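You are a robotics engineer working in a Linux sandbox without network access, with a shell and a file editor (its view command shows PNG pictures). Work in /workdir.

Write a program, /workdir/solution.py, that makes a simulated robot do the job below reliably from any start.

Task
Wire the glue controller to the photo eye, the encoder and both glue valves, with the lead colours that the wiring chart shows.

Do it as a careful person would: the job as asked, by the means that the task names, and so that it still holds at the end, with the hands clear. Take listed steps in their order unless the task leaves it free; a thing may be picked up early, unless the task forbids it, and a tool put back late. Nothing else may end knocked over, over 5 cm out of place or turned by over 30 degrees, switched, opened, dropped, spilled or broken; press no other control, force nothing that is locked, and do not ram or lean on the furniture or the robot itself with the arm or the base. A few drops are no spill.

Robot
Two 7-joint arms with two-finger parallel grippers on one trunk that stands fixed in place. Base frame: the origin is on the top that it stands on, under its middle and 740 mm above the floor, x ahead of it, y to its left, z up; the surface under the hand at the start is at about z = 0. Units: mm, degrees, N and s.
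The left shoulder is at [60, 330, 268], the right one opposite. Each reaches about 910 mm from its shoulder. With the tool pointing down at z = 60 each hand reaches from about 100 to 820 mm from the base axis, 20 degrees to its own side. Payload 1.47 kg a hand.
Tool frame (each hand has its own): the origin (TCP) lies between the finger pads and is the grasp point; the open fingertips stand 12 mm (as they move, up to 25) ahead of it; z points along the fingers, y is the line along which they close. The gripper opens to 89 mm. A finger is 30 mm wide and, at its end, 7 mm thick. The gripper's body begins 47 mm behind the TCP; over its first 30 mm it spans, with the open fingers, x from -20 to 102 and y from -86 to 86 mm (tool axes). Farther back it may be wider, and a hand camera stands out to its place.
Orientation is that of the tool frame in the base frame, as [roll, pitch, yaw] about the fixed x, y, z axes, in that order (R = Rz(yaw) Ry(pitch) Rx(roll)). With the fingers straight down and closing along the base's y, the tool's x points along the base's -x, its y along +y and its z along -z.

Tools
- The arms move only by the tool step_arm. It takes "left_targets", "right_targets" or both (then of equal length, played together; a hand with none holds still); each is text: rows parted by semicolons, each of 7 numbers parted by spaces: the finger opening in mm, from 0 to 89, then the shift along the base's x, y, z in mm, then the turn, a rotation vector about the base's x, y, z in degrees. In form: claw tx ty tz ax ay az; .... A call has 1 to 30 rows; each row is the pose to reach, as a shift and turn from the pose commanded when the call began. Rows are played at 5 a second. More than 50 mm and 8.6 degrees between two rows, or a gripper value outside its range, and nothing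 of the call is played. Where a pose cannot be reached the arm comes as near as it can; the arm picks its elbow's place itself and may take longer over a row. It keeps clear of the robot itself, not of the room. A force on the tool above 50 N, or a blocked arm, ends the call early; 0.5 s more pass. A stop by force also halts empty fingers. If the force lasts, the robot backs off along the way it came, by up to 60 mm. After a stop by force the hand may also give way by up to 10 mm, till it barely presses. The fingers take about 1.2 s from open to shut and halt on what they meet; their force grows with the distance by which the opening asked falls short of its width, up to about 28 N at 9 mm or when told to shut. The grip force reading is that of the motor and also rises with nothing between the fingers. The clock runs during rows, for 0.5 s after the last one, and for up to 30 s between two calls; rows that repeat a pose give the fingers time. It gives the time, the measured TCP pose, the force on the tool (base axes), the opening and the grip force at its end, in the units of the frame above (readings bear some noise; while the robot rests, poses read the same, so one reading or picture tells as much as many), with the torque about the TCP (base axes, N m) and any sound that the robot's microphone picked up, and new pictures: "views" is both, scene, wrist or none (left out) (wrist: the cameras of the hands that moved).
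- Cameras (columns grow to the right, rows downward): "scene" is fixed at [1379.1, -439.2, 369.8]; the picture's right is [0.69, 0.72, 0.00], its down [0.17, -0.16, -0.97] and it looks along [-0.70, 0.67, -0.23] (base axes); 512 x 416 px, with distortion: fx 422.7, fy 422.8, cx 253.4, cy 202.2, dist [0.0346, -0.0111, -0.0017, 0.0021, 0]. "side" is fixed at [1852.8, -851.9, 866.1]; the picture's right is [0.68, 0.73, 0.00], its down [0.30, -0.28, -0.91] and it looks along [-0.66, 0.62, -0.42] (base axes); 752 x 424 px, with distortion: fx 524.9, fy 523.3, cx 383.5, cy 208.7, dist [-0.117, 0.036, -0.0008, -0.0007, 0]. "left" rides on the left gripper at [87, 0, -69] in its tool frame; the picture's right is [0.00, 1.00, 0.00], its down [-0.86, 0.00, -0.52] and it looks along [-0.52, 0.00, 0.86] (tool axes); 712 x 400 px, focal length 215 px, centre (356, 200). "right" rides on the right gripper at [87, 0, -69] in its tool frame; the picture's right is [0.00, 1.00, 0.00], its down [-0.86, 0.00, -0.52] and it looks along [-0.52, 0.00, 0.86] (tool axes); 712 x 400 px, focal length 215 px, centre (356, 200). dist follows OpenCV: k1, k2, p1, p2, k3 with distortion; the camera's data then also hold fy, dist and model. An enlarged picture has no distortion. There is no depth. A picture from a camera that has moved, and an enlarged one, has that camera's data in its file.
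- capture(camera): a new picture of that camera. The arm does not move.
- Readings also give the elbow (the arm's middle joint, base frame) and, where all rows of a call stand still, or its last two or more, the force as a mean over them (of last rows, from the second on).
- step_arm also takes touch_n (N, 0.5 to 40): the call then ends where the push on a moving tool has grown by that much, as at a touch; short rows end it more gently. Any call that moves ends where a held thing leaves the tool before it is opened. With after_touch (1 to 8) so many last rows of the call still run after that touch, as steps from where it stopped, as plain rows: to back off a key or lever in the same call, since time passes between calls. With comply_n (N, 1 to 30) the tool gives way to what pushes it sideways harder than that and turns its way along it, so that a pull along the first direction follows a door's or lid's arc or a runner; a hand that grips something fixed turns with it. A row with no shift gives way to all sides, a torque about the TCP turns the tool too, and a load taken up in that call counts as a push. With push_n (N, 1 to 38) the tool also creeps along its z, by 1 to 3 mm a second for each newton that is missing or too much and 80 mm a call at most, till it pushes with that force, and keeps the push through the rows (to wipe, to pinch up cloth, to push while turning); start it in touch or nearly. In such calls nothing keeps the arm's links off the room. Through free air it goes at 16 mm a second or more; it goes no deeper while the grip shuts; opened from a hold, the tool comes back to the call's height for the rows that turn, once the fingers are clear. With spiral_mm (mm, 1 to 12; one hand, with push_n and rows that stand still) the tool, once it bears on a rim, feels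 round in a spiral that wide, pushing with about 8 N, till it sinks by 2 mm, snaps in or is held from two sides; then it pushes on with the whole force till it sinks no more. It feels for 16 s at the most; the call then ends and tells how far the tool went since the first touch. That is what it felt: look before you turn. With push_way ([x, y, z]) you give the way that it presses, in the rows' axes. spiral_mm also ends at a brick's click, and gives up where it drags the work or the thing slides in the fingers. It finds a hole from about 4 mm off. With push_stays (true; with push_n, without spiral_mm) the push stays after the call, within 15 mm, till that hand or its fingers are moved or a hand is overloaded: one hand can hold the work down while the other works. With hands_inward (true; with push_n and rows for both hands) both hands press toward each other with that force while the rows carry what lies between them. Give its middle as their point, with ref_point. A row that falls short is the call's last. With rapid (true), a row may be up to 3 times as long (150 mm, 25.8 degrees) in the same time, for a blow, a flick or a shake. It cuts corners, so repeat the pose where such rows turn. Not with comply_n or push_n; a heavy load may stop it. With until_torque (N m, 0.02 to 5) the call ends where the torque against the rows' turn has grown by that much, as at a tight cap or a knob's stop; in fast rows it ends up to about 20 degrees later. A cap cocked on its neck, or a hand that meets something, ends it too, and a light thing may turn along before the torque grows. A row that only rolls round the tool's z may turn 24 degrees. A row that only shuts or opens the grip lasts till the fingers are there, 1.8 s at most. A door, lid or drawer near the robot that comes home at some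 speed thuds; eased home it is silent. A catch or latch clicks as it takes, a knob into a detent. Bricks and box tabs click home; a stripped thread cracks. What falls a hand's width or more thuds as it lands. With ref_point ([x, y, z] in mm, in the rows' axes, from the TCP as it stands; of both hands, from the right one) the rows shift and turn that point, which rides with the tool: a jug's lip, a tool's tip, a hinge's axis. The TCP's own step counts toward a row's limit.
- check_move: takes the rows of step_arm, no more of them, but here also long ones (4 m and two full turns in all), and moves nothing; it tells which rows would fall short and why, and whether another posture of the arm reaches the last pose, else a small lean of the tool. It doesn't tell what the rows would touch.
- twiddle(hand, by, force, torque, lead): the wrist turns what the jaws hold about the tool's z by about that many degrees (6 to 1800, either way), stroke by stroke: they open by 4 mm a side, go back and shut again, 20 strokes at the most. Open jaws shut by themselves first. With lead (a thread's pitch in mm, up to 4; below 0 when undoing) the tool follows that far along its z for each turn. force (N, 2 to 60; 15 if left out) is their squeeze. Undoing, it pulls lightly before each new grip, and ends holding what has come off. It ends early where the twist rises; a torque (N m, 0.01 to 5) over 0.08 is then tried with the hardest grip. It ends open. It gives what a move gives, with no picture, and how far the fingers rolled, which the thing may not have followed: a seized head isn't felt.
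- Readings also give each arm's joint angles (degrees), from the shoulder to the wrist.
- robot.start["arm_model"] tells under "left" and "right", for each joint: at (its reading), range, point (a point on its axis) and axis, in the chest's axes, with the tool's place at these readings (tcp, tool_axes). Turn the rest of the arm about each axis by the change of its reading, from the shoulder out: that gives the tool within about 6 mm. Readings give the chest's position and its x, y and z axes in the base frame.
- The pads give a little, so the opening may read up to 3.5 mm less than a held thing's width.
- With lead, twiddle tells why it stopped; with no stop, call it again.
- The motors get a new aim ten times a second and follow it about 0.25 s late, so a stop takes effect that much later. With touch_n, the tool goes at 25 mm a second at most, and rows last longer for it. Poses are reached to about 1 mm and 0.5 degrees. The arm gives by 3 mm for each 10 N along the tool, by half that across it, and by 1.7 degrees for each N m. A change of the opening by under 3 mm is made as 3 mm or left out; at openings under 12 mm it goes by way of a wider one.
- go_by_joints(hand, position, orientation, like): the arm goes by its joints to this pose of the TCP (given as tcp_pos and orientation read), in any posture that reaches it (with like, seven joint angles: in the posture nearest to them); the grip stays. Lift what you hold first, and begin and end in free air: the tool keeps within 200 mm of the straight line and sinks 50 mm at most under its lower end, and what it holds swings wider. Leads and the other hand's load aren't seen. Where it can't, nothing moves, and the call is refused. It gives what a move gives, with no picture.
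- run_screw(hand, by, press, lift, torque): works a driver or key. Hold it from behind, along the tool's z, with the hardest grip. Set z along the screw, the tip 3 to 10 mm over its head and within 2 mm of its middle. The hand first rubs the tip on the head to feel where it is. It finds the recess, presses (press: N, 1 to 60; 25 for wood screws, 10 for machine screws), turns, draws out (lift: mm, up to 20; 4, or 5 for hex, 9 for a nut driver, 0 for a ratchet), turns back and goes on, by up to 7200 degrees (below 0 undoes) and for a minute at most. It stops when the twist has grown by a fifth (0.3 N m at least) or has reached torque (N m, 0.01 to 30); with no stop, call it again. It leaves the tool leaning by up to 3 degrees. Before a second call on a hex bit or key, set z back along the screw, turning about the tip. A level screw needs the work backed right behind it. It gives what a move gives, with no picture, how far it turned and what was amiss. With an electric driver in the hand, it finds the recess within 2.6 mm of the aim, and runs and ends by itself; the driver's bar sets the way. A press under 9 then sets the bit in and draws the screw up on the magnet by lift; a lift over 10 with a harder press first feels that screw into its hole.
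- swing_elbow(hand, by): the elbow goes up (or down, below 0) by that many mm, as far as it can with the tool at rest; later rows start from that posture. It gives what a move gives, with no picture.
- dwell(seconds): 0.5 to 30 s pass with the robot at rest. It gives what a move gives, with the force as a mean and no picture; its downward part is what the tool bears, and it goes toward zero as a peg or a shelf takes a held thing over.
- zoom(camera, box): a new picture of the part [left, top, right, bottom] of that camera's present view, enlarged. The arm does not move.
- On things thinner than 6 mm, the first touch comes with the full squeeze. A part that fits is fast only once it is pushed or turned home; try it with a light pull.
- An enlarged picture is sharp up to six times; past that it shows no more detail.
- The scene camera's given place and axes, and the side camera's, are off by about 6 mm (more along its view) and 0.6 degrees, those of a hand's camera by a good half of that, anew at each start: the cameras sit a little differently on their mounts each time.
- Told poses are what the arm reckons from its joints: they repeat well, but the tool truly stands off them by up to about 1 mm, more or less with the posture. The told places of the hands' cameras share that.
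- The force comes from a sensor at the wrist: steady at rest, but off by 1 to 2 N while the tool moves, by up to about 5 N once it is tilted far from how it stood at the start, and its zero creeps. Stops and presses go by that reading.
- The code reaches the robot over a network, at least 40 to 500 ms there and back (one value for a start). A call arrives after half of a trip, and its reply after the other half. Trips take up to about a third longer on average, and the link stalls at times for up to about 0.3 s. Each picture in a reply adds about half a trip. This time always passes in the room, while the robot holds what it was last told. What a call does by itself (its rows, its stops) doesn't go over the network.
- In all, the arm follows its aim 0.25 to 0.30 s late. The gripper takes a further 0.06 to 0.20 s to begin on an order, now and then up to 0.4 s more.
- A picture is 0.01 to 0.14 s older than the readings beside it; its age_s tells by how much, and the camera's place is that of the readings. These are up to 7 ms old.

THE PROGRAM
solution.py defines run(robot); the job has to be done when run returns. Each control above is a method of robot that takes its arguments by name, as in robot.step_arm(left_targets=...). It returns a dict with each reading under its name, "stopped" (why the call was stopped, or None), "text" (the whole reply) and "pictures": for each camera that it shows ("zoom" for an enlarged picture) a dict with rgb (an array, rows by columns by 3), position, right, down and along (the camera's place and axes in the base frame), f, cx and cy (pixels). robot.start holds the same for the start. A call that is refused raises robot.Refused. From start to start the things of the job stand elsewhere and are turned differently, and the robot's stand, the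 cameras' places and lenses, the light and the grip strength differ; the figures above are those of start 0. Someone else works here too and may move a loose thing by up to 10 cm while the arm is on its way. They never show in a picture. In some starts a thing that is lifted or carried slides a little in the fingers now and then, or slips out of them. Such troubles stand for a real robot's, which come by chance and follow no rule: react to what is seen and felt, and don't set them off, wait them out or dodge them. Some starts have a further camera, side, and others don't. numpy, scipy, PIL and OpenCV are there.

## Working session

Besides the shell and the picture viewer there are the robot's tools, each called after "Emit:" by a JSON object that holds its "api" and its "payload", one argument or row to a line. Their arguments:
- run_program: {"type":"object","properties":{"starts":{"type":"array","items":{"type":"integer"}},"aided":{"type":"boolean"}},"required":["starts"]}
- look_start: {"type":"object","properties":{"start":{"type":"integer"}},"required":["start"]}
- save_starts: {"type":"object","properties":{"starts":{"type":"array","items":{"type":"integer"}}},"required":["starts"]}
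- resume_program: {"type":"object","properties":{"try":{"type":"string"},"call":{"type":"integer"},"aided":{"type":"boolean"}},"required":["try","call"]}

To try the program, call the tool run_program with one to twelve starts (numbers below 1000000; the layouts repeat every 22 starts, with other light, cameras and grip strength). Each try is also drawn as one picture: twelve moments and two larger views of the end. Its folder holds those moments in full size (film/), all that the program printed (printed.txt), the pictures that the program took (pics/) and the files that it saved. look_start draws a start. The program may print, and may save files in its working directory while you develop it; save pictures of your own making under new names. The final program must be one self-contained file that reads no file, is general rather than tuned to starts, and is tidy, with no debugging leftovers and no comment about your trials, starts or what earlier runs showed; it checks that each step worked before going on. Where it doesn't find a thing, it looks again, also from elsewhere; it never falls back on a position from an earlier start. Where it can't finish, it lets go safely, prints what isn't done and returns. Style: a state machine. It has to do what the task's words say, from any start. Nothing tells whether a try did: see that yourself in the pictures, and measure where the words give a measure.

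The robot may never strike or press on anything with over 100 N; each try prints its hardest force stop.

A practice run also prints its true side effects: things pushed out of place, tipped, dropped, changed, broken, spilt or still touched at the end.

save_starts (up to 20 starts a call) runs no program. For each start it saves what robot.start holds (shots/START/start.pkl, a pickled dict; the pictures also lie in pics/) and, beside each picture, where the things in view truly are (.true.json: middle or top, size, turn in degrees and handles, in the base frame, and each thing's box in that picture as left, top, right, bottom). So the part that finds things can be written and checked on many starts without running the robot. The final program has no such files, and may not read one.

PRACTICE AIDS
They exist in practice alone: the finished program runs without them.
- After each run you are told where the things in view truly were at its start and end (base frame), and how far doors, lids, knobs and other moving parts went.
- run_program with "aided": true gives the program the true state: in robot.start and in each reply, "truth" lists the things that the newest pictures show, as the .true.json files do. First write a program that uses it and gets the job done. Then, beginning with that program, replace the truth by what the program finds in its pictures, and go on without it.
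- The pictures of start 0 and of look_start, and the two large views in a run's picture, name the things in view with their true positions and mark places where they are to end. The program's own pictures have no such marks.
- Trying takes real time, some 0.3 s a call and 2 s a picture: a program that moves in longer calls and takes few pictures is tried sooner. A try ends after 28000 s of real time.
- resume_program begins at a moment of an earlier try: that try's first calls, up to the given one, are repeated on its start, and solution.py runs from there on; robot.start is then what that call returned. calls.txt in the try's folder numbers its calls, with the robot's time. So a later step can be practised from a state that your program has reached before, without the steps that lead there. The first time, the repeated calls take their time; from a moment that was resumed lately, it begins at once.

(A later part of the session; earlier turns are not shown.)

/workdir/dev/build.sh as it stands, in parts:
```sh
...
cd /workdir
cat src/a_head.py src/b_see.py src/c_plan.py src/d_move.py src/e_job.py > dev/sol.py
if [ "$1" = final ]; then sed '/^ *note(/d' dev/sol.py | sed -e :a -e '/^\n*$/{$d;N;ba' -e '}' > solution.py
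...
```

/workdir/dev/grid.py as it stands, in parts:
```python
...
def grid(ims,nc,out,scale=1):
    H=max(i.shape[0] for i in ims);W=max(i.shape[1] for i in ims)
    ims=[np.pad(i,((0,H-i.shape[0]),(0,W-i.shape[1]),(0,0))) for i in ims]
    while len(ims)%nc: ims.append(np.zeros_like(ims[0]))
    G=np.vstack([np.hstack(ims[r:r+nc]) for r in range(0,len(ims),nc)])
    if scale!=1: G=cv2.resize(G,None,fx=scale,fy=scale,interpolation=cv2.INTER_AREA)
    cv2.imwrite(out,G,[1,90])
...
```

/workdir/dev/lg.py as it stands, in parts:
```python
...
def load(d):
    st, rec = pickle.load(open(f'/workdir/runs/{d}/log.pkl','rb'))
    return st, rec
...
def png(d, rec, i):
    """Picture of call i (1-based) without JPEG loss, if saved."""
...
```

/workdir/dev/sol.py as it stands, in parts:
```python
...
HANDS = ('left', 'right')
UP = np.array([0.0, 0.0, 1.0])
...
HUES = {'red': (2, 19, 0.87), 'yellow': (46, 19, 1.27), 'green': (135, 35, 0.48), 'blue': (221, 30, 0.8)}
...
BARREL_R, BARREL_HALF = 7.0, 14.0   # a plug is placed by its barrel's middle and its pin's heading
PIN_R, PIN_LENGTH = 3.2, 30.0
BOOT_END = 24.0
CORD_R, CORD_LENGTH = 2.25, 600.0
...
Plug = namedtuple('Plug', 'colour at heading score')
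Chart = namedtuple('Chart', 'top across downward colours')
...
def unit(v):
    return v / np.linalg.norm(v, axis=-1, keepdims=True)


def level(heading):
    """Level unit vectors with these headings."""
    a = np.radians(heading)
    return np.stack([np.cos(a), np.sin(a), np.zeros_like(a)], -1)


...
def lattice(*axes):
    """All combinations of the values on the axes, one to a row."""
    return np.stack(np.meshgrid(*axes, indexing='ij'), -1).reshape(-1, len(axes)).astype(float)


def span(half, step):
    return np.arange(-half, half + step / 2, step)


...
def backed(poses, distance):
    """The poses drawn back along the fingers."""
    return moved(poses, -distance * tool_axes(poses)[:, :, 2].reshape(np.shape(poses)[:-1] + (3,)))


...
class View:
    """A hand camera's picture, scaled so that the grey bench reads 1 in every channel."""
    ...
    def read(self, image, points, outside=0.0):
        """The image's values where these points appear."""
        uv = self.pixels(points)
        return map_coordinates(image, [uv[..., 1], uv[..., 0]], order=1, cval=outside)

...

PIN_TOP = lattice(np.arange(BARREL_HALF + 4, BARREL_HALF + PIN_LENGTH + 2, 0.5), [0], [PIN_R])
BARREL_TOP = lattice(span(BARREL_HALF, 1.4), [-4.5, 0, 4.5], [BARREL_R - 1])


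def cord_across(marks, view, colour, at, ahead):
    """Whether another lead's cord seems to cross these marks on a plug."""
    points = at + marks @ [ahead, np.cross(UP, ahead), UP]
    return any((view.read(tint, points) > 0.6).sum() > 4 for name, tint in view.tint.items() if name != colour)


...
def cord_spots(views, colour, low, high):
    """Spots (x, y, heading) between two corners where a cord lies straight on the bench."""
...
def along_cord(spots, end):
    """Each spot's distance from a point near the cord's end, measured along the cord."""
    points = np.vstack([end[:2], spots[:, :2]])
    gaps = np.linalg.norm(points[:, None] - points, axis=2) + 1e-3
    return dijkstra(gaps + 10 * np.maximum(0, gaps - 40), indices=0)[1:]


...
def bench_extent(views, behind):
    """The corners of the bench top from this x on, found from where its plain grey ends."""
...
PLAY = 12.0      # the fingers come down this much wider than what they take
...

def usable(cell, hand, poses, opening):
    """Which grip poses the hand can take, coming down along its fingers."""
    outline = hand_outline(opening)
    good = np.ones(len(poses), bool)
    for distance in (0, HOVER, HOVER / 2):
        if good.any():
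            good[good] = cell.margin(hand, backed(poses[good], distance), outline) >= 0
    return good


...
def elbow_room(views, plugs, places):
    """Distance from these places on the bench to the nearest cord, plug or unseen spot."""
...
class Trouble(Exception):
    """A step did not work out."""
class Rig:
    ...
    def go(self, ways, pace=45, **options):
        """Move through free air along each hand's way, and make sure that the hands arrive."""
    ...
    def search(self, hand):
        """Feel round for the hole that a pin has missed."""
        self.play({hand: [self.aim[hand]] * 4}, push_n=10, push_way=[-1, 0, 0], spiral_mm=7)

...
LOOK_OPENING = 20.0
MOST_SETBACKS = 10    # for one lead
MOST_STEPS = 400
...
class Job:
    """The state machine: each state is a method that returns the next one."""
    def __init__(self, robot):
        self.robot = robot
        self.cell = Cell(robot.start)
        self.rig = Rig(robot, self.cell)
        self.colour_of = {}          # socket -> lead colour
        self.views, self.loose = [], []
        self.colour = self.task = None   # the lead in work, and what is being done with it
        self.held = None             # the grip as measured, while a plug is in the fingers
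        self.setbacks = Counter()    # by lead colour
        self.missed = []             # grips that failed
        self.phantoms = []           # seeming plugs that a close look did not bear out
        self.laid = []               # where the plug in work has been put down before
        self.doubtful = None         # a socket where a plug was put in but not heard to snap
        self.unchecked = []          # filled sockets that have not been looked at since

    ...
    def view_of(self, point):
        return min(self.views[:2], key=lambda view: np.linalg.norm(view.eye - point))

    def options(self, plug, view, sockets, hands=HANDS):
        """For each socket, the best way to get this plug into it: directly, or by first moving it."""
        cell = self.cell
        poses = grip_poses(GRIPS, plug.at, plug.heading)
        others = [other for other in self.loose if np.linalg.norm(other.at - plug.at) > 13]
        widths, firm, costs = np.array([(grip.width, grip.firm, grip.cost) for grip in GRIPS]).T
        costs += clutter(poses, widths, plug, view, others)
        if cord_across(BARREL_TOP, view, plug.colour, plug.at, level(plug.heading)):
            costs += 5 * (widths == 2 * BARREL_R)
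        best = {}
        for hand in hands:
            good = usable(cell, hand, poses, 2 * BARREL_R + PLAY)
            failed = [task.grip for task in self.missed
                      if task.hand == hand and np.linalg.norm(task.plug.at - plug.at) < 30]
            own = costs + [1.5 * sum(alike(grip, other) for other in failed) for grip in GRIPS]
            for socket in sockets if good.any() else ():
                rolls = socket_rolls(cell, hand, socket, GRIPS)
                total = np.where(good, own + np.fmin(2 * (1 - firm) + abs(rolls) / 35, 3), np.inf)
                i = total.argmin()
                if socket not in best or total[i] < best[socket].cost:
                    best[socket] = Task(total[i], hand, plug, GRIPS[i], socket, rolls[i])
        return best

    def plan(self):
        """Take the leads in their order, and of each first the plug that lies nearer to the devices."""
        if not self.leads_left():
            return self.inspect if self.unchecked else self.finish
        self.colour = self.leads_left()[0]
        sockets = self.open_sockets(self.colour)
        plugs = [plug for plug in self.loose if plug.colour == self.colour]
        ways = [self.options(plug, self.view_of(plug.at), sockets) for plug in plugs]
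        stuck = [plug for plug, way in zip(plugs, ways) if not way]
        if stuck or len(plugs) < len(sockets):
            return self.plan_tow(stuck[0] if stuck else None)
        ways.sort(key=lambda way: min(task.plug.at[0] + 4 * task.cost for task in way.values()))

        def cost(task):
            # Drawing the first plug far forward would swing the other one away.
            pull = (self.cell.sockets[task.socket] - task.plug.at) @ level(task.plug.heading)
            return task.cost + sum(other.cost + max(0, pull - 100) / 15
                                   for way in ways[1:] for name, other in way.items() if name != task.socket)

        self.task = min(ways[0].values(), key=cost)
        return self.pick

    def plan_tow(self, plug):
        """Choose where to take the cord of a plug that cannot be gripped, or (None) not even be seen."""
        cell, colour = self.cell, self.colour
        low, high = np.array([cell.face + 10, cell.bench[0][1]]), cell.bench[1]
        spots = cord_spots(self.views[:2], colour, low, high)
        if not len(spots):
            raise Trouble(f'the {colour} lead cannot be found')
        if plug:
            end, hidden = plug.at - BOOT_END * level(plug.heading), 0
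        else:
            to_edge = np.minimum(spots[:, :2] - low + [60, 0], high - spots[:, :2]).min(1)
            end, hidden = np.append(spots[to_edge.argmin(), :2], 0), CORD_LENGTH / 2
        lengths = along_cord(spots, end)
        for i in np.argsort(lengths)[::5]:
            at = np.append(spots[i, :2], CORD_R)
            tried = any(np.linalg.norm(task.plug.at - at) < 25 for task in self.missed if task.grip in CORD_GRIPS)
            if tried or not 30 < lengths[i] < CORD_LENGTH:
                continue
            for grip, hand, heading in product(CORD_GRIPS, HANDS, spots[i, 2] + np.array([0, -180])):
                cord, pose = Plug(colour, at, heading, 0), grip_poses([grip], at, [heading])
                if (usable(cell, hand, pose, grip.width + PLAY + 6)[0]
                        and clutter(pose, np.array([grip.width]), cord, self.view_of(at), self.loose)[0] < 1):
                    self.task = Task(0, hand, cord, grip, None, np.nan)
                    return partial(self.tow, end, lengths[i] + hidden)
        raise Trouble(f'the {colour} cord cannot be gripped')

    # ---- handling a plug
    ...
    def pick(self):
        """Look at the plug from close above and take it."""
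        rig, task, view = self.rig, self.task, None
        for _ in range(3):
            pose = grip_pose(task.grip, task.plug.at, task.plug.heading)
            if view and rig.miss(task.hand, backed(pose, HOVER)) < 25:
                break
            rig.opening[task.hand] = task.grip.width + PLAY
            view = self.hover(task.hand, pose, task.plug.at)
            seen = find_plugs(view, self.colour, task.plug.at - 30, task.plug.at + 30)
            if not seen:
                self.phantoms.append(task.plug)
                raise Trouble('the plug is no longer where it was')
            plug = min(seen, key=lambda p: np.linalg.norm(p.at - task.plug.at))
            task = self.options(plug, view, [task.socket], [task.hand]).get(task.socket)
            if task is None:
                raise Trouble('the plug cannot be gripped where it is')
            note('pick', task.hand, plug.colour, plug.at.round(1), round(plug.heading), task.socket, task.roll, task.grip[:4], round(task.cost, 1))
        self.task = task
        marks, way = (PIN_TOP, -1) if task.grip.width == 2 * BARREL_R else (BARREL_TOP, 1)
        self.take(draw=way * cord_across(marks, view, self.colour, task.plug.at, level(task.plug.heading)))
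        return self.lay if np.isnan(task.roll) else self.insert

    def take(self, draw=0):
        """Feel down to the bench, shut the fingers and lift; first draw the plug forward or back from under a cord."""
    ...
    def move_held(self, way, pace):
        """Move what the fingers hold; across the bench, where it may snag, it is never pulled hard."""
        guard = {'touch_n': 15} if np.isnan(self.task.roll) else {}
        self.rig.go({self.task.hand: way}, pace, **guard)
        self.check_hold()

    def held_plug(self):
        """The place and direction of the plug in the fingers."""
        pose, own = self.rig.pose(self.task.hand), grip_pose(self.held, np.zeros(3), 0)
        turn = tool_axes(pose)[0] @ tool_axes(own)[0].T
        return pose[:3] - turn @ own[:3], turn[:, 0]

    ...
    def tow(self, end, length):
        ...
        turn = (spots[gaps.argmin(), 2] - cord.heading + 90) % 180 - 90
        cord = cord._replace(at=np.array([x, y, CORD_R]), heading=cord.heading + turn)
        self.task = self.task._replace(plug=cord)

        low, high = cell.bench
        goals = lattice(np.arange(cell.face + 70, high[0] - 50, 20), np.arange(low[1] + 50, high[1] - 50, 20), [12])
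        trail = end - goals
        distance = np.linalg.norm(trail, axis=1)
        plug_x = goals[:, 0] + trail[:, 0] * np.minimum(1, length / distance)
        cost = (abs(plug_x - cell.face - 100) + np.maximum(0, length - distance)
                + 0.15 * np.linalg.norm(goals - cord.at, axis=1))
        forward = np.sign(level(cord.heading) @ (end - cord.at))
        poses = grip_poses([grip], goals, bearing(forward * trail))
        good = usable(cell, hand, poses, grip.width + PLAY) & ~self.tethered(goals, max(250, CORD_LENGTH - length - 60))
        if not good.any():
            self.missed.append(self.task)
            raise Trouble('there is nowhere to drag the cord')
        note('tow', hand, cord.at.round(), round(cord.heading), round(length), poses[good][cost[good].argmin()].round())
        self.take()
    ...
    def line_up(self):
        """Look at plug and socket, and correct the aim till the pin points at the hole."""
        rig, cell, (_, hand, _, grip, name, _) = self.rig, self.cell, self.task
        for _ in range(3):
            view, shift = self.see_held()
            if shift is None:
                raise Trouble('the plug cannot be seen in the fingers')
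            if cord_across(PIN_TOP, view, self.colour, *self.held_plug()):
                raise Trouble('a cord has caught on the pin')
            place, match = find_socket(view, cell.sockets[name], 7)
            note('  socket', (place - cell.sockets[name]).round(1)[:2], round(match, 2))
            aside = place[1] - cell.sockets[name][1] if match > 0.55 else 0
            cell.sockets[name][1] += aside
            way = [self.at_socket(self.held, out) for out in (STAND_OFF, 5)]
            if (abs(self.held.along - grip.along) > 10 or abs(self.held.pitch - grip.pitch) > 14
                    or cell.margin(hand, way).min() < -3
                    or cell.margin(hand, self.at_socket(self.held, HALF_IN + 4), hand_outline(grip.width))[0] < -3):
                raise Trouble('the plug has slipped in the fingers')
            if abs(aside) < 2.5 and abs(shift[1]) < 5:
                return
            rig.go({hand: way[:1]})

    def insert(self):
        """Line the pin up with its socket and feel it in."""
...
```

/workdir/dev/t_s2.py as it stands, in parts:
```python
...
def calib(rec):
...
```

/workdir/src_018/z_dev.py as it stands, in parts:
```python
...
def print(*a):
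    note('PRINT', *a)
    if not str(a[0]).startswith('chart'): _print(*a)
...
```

```bash
cd /workdir; cp -r src src_023; cat > dev/ed.py <<'E'
def sub(f,a,b):
    f='/workdir/src/'+f; s=open(f).read(); assert s.count(a)==1,(f,a,s.count(a))
    open(f,'w').write(s.replace(a,b))
E
python3 - <<'E'
import sys; sys.path.insert(0,'dev')
from ed import sub
sub('b_see.py','''PIN_TOP = lattice(np.arange(BARREL_HALF + 4, BARREL_HALF + PIN_LENGTH + 2, 0.5), [0], [PIN_R])
BARREL_TOP = lattice(span(BARREL_HALF, 1.4), [-4.5, 0, 4.5], [BARREL_R - 1])


def cord_across(marks, view, colour, at, ahead):
    """Whether another lead's cord seems to cross these marks on a plug."""
    points = at + marks @ [ahead, np.cross(UP, ahead), UP]
    return any((view.read(tint, points) > 0.6).sum() > 4 for name, tint in view.tint.items() if name != colour)
''','''def shows_cord(view, colours, points):
    return any((view.read(view.tint[colour], points) > 0.6).sum() > 4 for colour in colours)


def cord_on_pin(view, colour, at, ahead):
    """Whether another lead's cord seems to cross a plug's pin."""
    along = np.arange(BARREL_HALF + 4, BARREL_HALF + PIN_LENGTH + 2, 0.5)[:, None]
    return shows_cord(view, set(HUES) - {colour}, at + along * ahead + PIN_R * UP)


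def cord_on_barrel(view, colour, at, ahead):
    """Whether a cord seems to cross a plug's barrel: another colour shows on it, or its own on both sides."""
    top = at + lattice(span(BARREL_HALF, 1.4), [-4.5, 0, 4.5], [BARREL_R - 1]) @ [ahead, np.cross(UP, ahead), UP]
    axis, aside = at + span(27, 0.5)[:, None] * ahead, (BARREL_R + 3.5) * unit(np.cross(view.eye - at, ahead))
    return (shows_cord(view, set(HUES) - {colour}, top)
            or shows_cord(view, [colour], axis + aside) and shows_cord(view, [colour], axis - aside))
''')
sub('b_see.py','''    """Each spot's distance from a point near the cord's end, measured along the cord."""
    points = np.vstack([end[:2], spots[:, :2]])
    gaps = np.linalg.norm(points[:, None] - points, axis=2) + 1e-3
    return dijkstra(gaps + 10 * np.maximum(0, gaps - 40), indices=0)[1:]
''','''    """Each spot's distance along the cord from its end (x, y, heading); a hop to another strand counts as far."""
    x, y, heading = np.vstack([end, spots]).T
    dx, dy, turn = (v[:, None] - v for v in (x, y, np.radians(heading)))
    gaps = np.hypot(dx, dy) + 1e-3
    aside = abs(dx * np.sin(np.radians(heading)) - dy * np.cos(np.radians(heading)))
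    astray = np.maximum(0, np.maximum(aside, aside.T) - 3 - 0.35 * gaps) + 10 * np.maximum(0, abs(np.sin(turn)) - 0.6)
    return dijkstra(gaps + 30 * astray + 3 * np.maximum(0, gaps - 60), indices=0)[1:]
''')
sub('c_plan.py','''def usable(cell, hand, poses, opening):''','''def usable(cell, hand, poses, opening, slack=0):''')
sub('c_plan.py','''backed(poses[good], distance), outline) >= 0''','''backed(poses[good], distance), outline) >= -slack''')
sub('e_job.py','''    def options(self, plug, view, sockets, hands=HANDS):''','''    def options(self, plug, view, sockets, hands=HANDS, slack=0):''')
sub('e_job.py','''if cord_across(BARREL_TOP, view, plug.colour, plug.at, level(plug.heading)):''','''if cord_on_barrel(view, plug.colour, plug.at, level(plug.heading)):''')
sub('e_job.py','''good = usable(cell, hand, poses, 2 * BARREL_R + PLAY)
            failed''','''good = usable(cell, hand, poses, 2 * BARREL_R + PLAY, slack)
            failed''')
sub('e_job.py','''        ways = [self.options(plug, self.view_of(plug.at), sockets) for plug in plugs]
        stuck = [plug for plug, way in zip(plugs, ways) if not way]
        if stuck or len(plugs) < len(sockets):
            return self.plan_tow(stuck[0] if stuck else None)
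        ways.sort(key=lambda way: min(task.plug.at[0] + 4 * task.cost for task in way.values()))
''','''        ways = [{} if any(np.linalg.norm(plug.at - at) < 8 for at in self.cramped)
                else self.options(plug, self.view_of(plug.at), sockets) for plug in plugs]
        stuck = [plug for plug, way in zip(plugs, ways) if all(task.cost > TOW_COST for task in way.values())]
        for plug in stuck + [None] * (len(plugs) < len(sockets)):
            tow = self.plan_tow(plug)
            if tow:
                return tow
        ways = sorted(filter(None, ways), key=lambda way: min(t.plug.at[0] + 4 * t.cost for t in way.values()))
        if not ways:
            raise Trouble(f'the {self.colour} lead cannot be gripped' if plugs else f'a {self.colour} plug is missing')
''')
sub('e_job.py','''        low, high = np.array([cell.face + 10, cell.bench[0][1]]), cell.bench[1]
        spots = cord_spots(self.views[:2], colour, low, high)
        if not len(spots):
            raise Trouble(f'the {colour} lead cannot be found')
        if plug:
            end, hidden = plug.at - BOOT_END * level(plug.heading), 0
        else:
            to_edge = np.minimum(spots[:, :2] - low + [60, 0], high - spots[:, :2]).min(1)
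            end, hidden = np.append(spots[to_edge.argmin(), :2], 0), CORD_LENGTH / 2
        lengths = along_cord(spots, end)
''','''        low, high = np.array([cell.face, cell.bench[0][1]]), cell.bench[1]
        spots = cord_spots(self.views[:2], colour, low, high)
        if not len(spots):
            return None
        if plug:
            end, hidden = plug.at - BOOT_END * level(plug.heading) + plug.heading * UP - plug.at * UP, 0
        else:
            to_edge = np.minimum(spots[:, :2] - low + [50, 0], high - spots[:, :2]).min(1)
            end, hidden = spots[to_edge.argmin()], CORD_LENGTH / 2
        lengths = along_cord(spots, end)
''')
sub('e_job.py',"plug.at - BOOT_END * level(plug.heading) + plug.heading * UP - plug.at * UP, 0","np.append((plug.at - BOOT_END * level(plug.heading))[:2], plug.heading), 0")
sub('e_job.py','''                    return partial(self.tow, end, lengths[i] + hidden)
        raise Trouble(f'the {colour} cord cannot be gripped')
''','''                    return partial(self.tow, end * [1, 1, 0], lengths[i] + hidden)
        return None
''')
sub('e_job.py','''[task.socket], [task.hand]).get(task.socket)
            if task is None:
''','''[task.socket], [task.hand], slack=2).get(task.socket)
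            if task is None:
                self.cramped.append(self.task.plug.at)
''')
sub('e_job.py','''        marks, way = (PIN_TOP, -1) if task.grip.width == 2 * BARREL_R else (BARREL_TOP, 1)
        self.take(draw=way * cord_across(marks, view, self.colour, task.plug.at, level(task.plug.heading)))''','''        covered, way = (cord_on_pin, -1) if task.grip.width == 2 * BARREL_R else (cord_on_barrel, 1)
        self.take(draw=way * covered(view, self.colour, task.plug.at, level(task.plug.heading)))''')
sub('e_job.py',"cord_across(PIN_TOP, view, self.colour, *self.held_plug())","cord_on_pin(view, self.colour, *self.held_plug())")
sub('e_job.py','''        """Move what the fingers hold; across the bench, where it may snag, it is never pulled hard."""
        guard = {'touch_n': 15} if np.isnan(self.task.roll) else {}
        self.rig.go({self.task.hand: way}, pace, **guard)''','''        """Move what the fingers hold, but stop before a cord that has snagged is pulled hard."""
        self.rig.go({self.task.hand: way}, pace, touch_n=12)''')
sub('e_job.py','''        self.laid = []               # where''','''        self.cramped = []            # places where a close look showed no room for the hand
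        self.laid = []               # where''')
sub('e_job.py','''MOST_SETBACKS = 10 ''','''TOW_COST = 13.0       # a plug whose best grip is rated worse than this is pulled free by its cord
MOST_SETBACKS = 10 ''')
sub('e_job.py','''        plug_x = goals[:, 0] + trail[:, 0] * np.minimum(1, length / distance)
        cost = (abs(plug_x - cell.face - 100) + np.maximum(0, length - distance)
                + 0.15 * np.linalg.norm(goals - cord.at, axis=1))''','''        places = goals + trail * np.minimum(1, length / distance)[:, None]
        cost = (abs(places[:, 0] - cell.face - 110) + 2 * np.maximum(0, length + 40 - distance)
                + 0.15 * np.linalg.norm(goals - cord.at, axis=1)
                - 2 * np.minimum(elbow_room(self.views[:2], self.loose, places), 30))''')
E
sh dev/build.sh; cat > dev/t_tow.py <<'E'
"""t_tow.py RUN:call:colour:index ... : trace of the cord from a plug, with the tow's grip and goal."""
from lg import *
import sol,re,time
from t_s2 import calib
from t_lay import top
def restore(d,i):
    st,rec=load(d); C=calib(rec)
    class R:
        start=dict(st,pictures={k:dict(p,rgb=cv2.imdecode(p['rgb'],1)) for k,p in st['pictures'].items()}); Refused=ValueError
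    j=sol.Job(R); c=j.cell; T=open(f'/workdir/runs/{d}/notes.txt').read()
    c.sockets={k:np.array(v+[45.]) for k,v in eval(re.search(r"\{'GLUE 1.*\}",T)[0]).items()}
    m=re.search(r'chart \[ *([-\d.]+) +([-\d.]+) +([-\d.]+)\] ([-\d.]+)',T); f=sol.level(np.array(float(m[4])-90))
    c.chart=sol.Chart(np.array([float(m[k]) for k in (1,2,3)]),np.cross(sol.UP,f),f*.5-sol.UP*.866,None)
    for names,col in zip(sol.ROWS,('red','yellow','blue','green')): j.colour_of.update(dict.fromkeys(names,col))
    j.views=[sol.View(png(d,rec,k+1),*C[rec[k][1]['camera']]) for k in (i-2,i-1)]
    c.bench=sol.bench_extent(j.views,c.face-90)
    line=re.search(r'\[%d\] loose.*'%i,T)[0]
    j.loose=[sol.Plug({'r':'red','y':'yellow','g':'green','b':'blue'}[a],np.array([float(x),float(y),7]),float(h),1.7) for a,x,y,h in re.findall(r'(\w)\(([-\d]+),([-\d]+),([-\d]+)\|',line)]
    s=None
    for l in T.split('\n'):
        m=re.match(r'\[(\d+)\] pick .* -?\d+ ([A-Z]+(?: [A-Z12]+)?) (nan|-?\d+\.0) ',l)
        if m: s=m[2]
        m=re.match(r'\[(\d+)\]   (pushed True|press True)',l)
        if m and int(m[1])<i: c.filled.add(s)
    return j
if __name__=='__main__':
  ims=[]
  for a in sys.argv[1:]:
    d,i,col,k=a.split(':'); j=restore(d,int(i)); j.colour=col
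    plug=[p for p in j.loose if p.colour==col][int(k)] if k!='-' else None
    im,px=top(j); got={}
    orig=sol.along_cord
    def spy(s,e): got['s']=s; got['l']=orig(s,e); return got['l']
    sol.along_cord=spy; t=time.time(); tow=j.plan_tow(plug); sol.along_cord=orig
    print(a,j.cell.filled,len(got['s']),round(time.time()-t,1), tow and (j.task.hand,j.task.plug.at,j.task.grip[0],tow.args))
    for s,l in zip(got['s'],got['l']): cv2.circle(im,px(s),1,tuple(int(v) for v in cv2.applyColorMap(np.uint8([[min(255,l/3)]]),cv2.COLORMAP_JET)[0,0]),-1)
    if tow:
        cv2.circle(im,px(j.task.plug.at),8,(255,0,255),2)
        j.hover=lambda *a: j.view_of(j.task.plug.at); j.take=lambda:None; P=[]; j.put_down=P.append
        try: tow(); cv2.arrowedLine(im,px(j.task.plug.at),px(P[0]),(255,0,255),2)
        except sol.Trouble as e: print(e)
    ims.append(im)
  from grid import grid
  grid(ims,2,'/workdir/view/show.png',0.62)
E
python3 dev/t_tow.py 023_start28:17:yellow:0 023_start28:33:yellow:0 023_start29:36:yellow:0 018_start24:74:yellow:0 023_start37:17:green:0 023_start37:17:yellow:0 018_start24:53:yellow:1 023_start42:17:yellow:0
```

```text
023_start28:17:yellow:0 set() 547 0.8 ('right', array([ 606.  , -232.  ,    2.25]), 25, (array([574.79151656,   7.4473771 ,   0.        ]), np.float64(243.59292303277857)))
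tow right [ 608. -231.    2.] 90 244 [ 695. -395.   38.  -73.   -7.   24.]
023_start28:33:yellow:0 set() 516 0.3 ('right', array([610.  , -72.  ,   2.25]), 13, (array([574.39916921,   7.59406976,   0.        ]), np.float64(312.65271512335727)))
tow right [611. -73.   2.] 172 313 [ 732. -306.   37.  -63.   -6.   12.]
023_start29:36:yellow:0 {'TRIGGER'} 674 1.0 ('right', array([ 698.6 , -132.  ,    2.25]), 0, (array([753.62245292,  16.90788352,   0.        ]), np.float64(160.61428326908782)))
tow right [ 699. -133.    2.] -142 161 [ 637. -238.   34.   65.    0.    0.]
018_start24:74:yellow:0 {'PHOTO EYE'} 562 1.1 ('right', array([ 714.8 , -192.  ,    2.25]), -13, (array([ 586.07133684, -160.12809363,    0.        ]), np.float64(140.27714308862818)))
tow right [ 715. -193.    2.] -172 140 [ 784. -344.   37.  -43.   10.   -9.]
023_start37:17:green:0 set() 307 0.2 ('left', array([610.2 , 392.  ,   2.25]), 25, (array([590.99055824, 353.25241251,  -0.        ]), np.float64(43.248869184280835)))
tow left [610. 393.   2.] -112 43 [657. 205.  38. -66. -10.  23.]
023_start37:17:yellow:0 set() 657 0.3 ('left', array([622.2 ,  26.  ,   2.25]), 0, (array([613.98988058,  68.52445758,   0.        ]), np.float64(43.31076279747065)))
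tow left [624.  27.   2.] 105 43 [698. 222.  34.  61.   0.   0.]
018_start24:53:yellow:1 set() 485 0.5 ('left', array([638.8 ,  76.  ,   2.25]), 13, (array([649.39916921,  29.59406976,   0.        ]), np.float64(51.00870251200954)))
tow left [640.  76.   2.] 90 51 [701. -66.  37. 118.   6. -11.]
023_start42:17:yellow:0 set() 287 0.2 ('left', array([ 626.  , -108.  ,    2.25]), 25, (array([641.55643944, -78.16725224,   0.        ]), np.float64(33.64614299315458)))
tow left [ 626. -108.    2.] -112 34 [ 679. -161.   38.  115.   10.  -23.]
```

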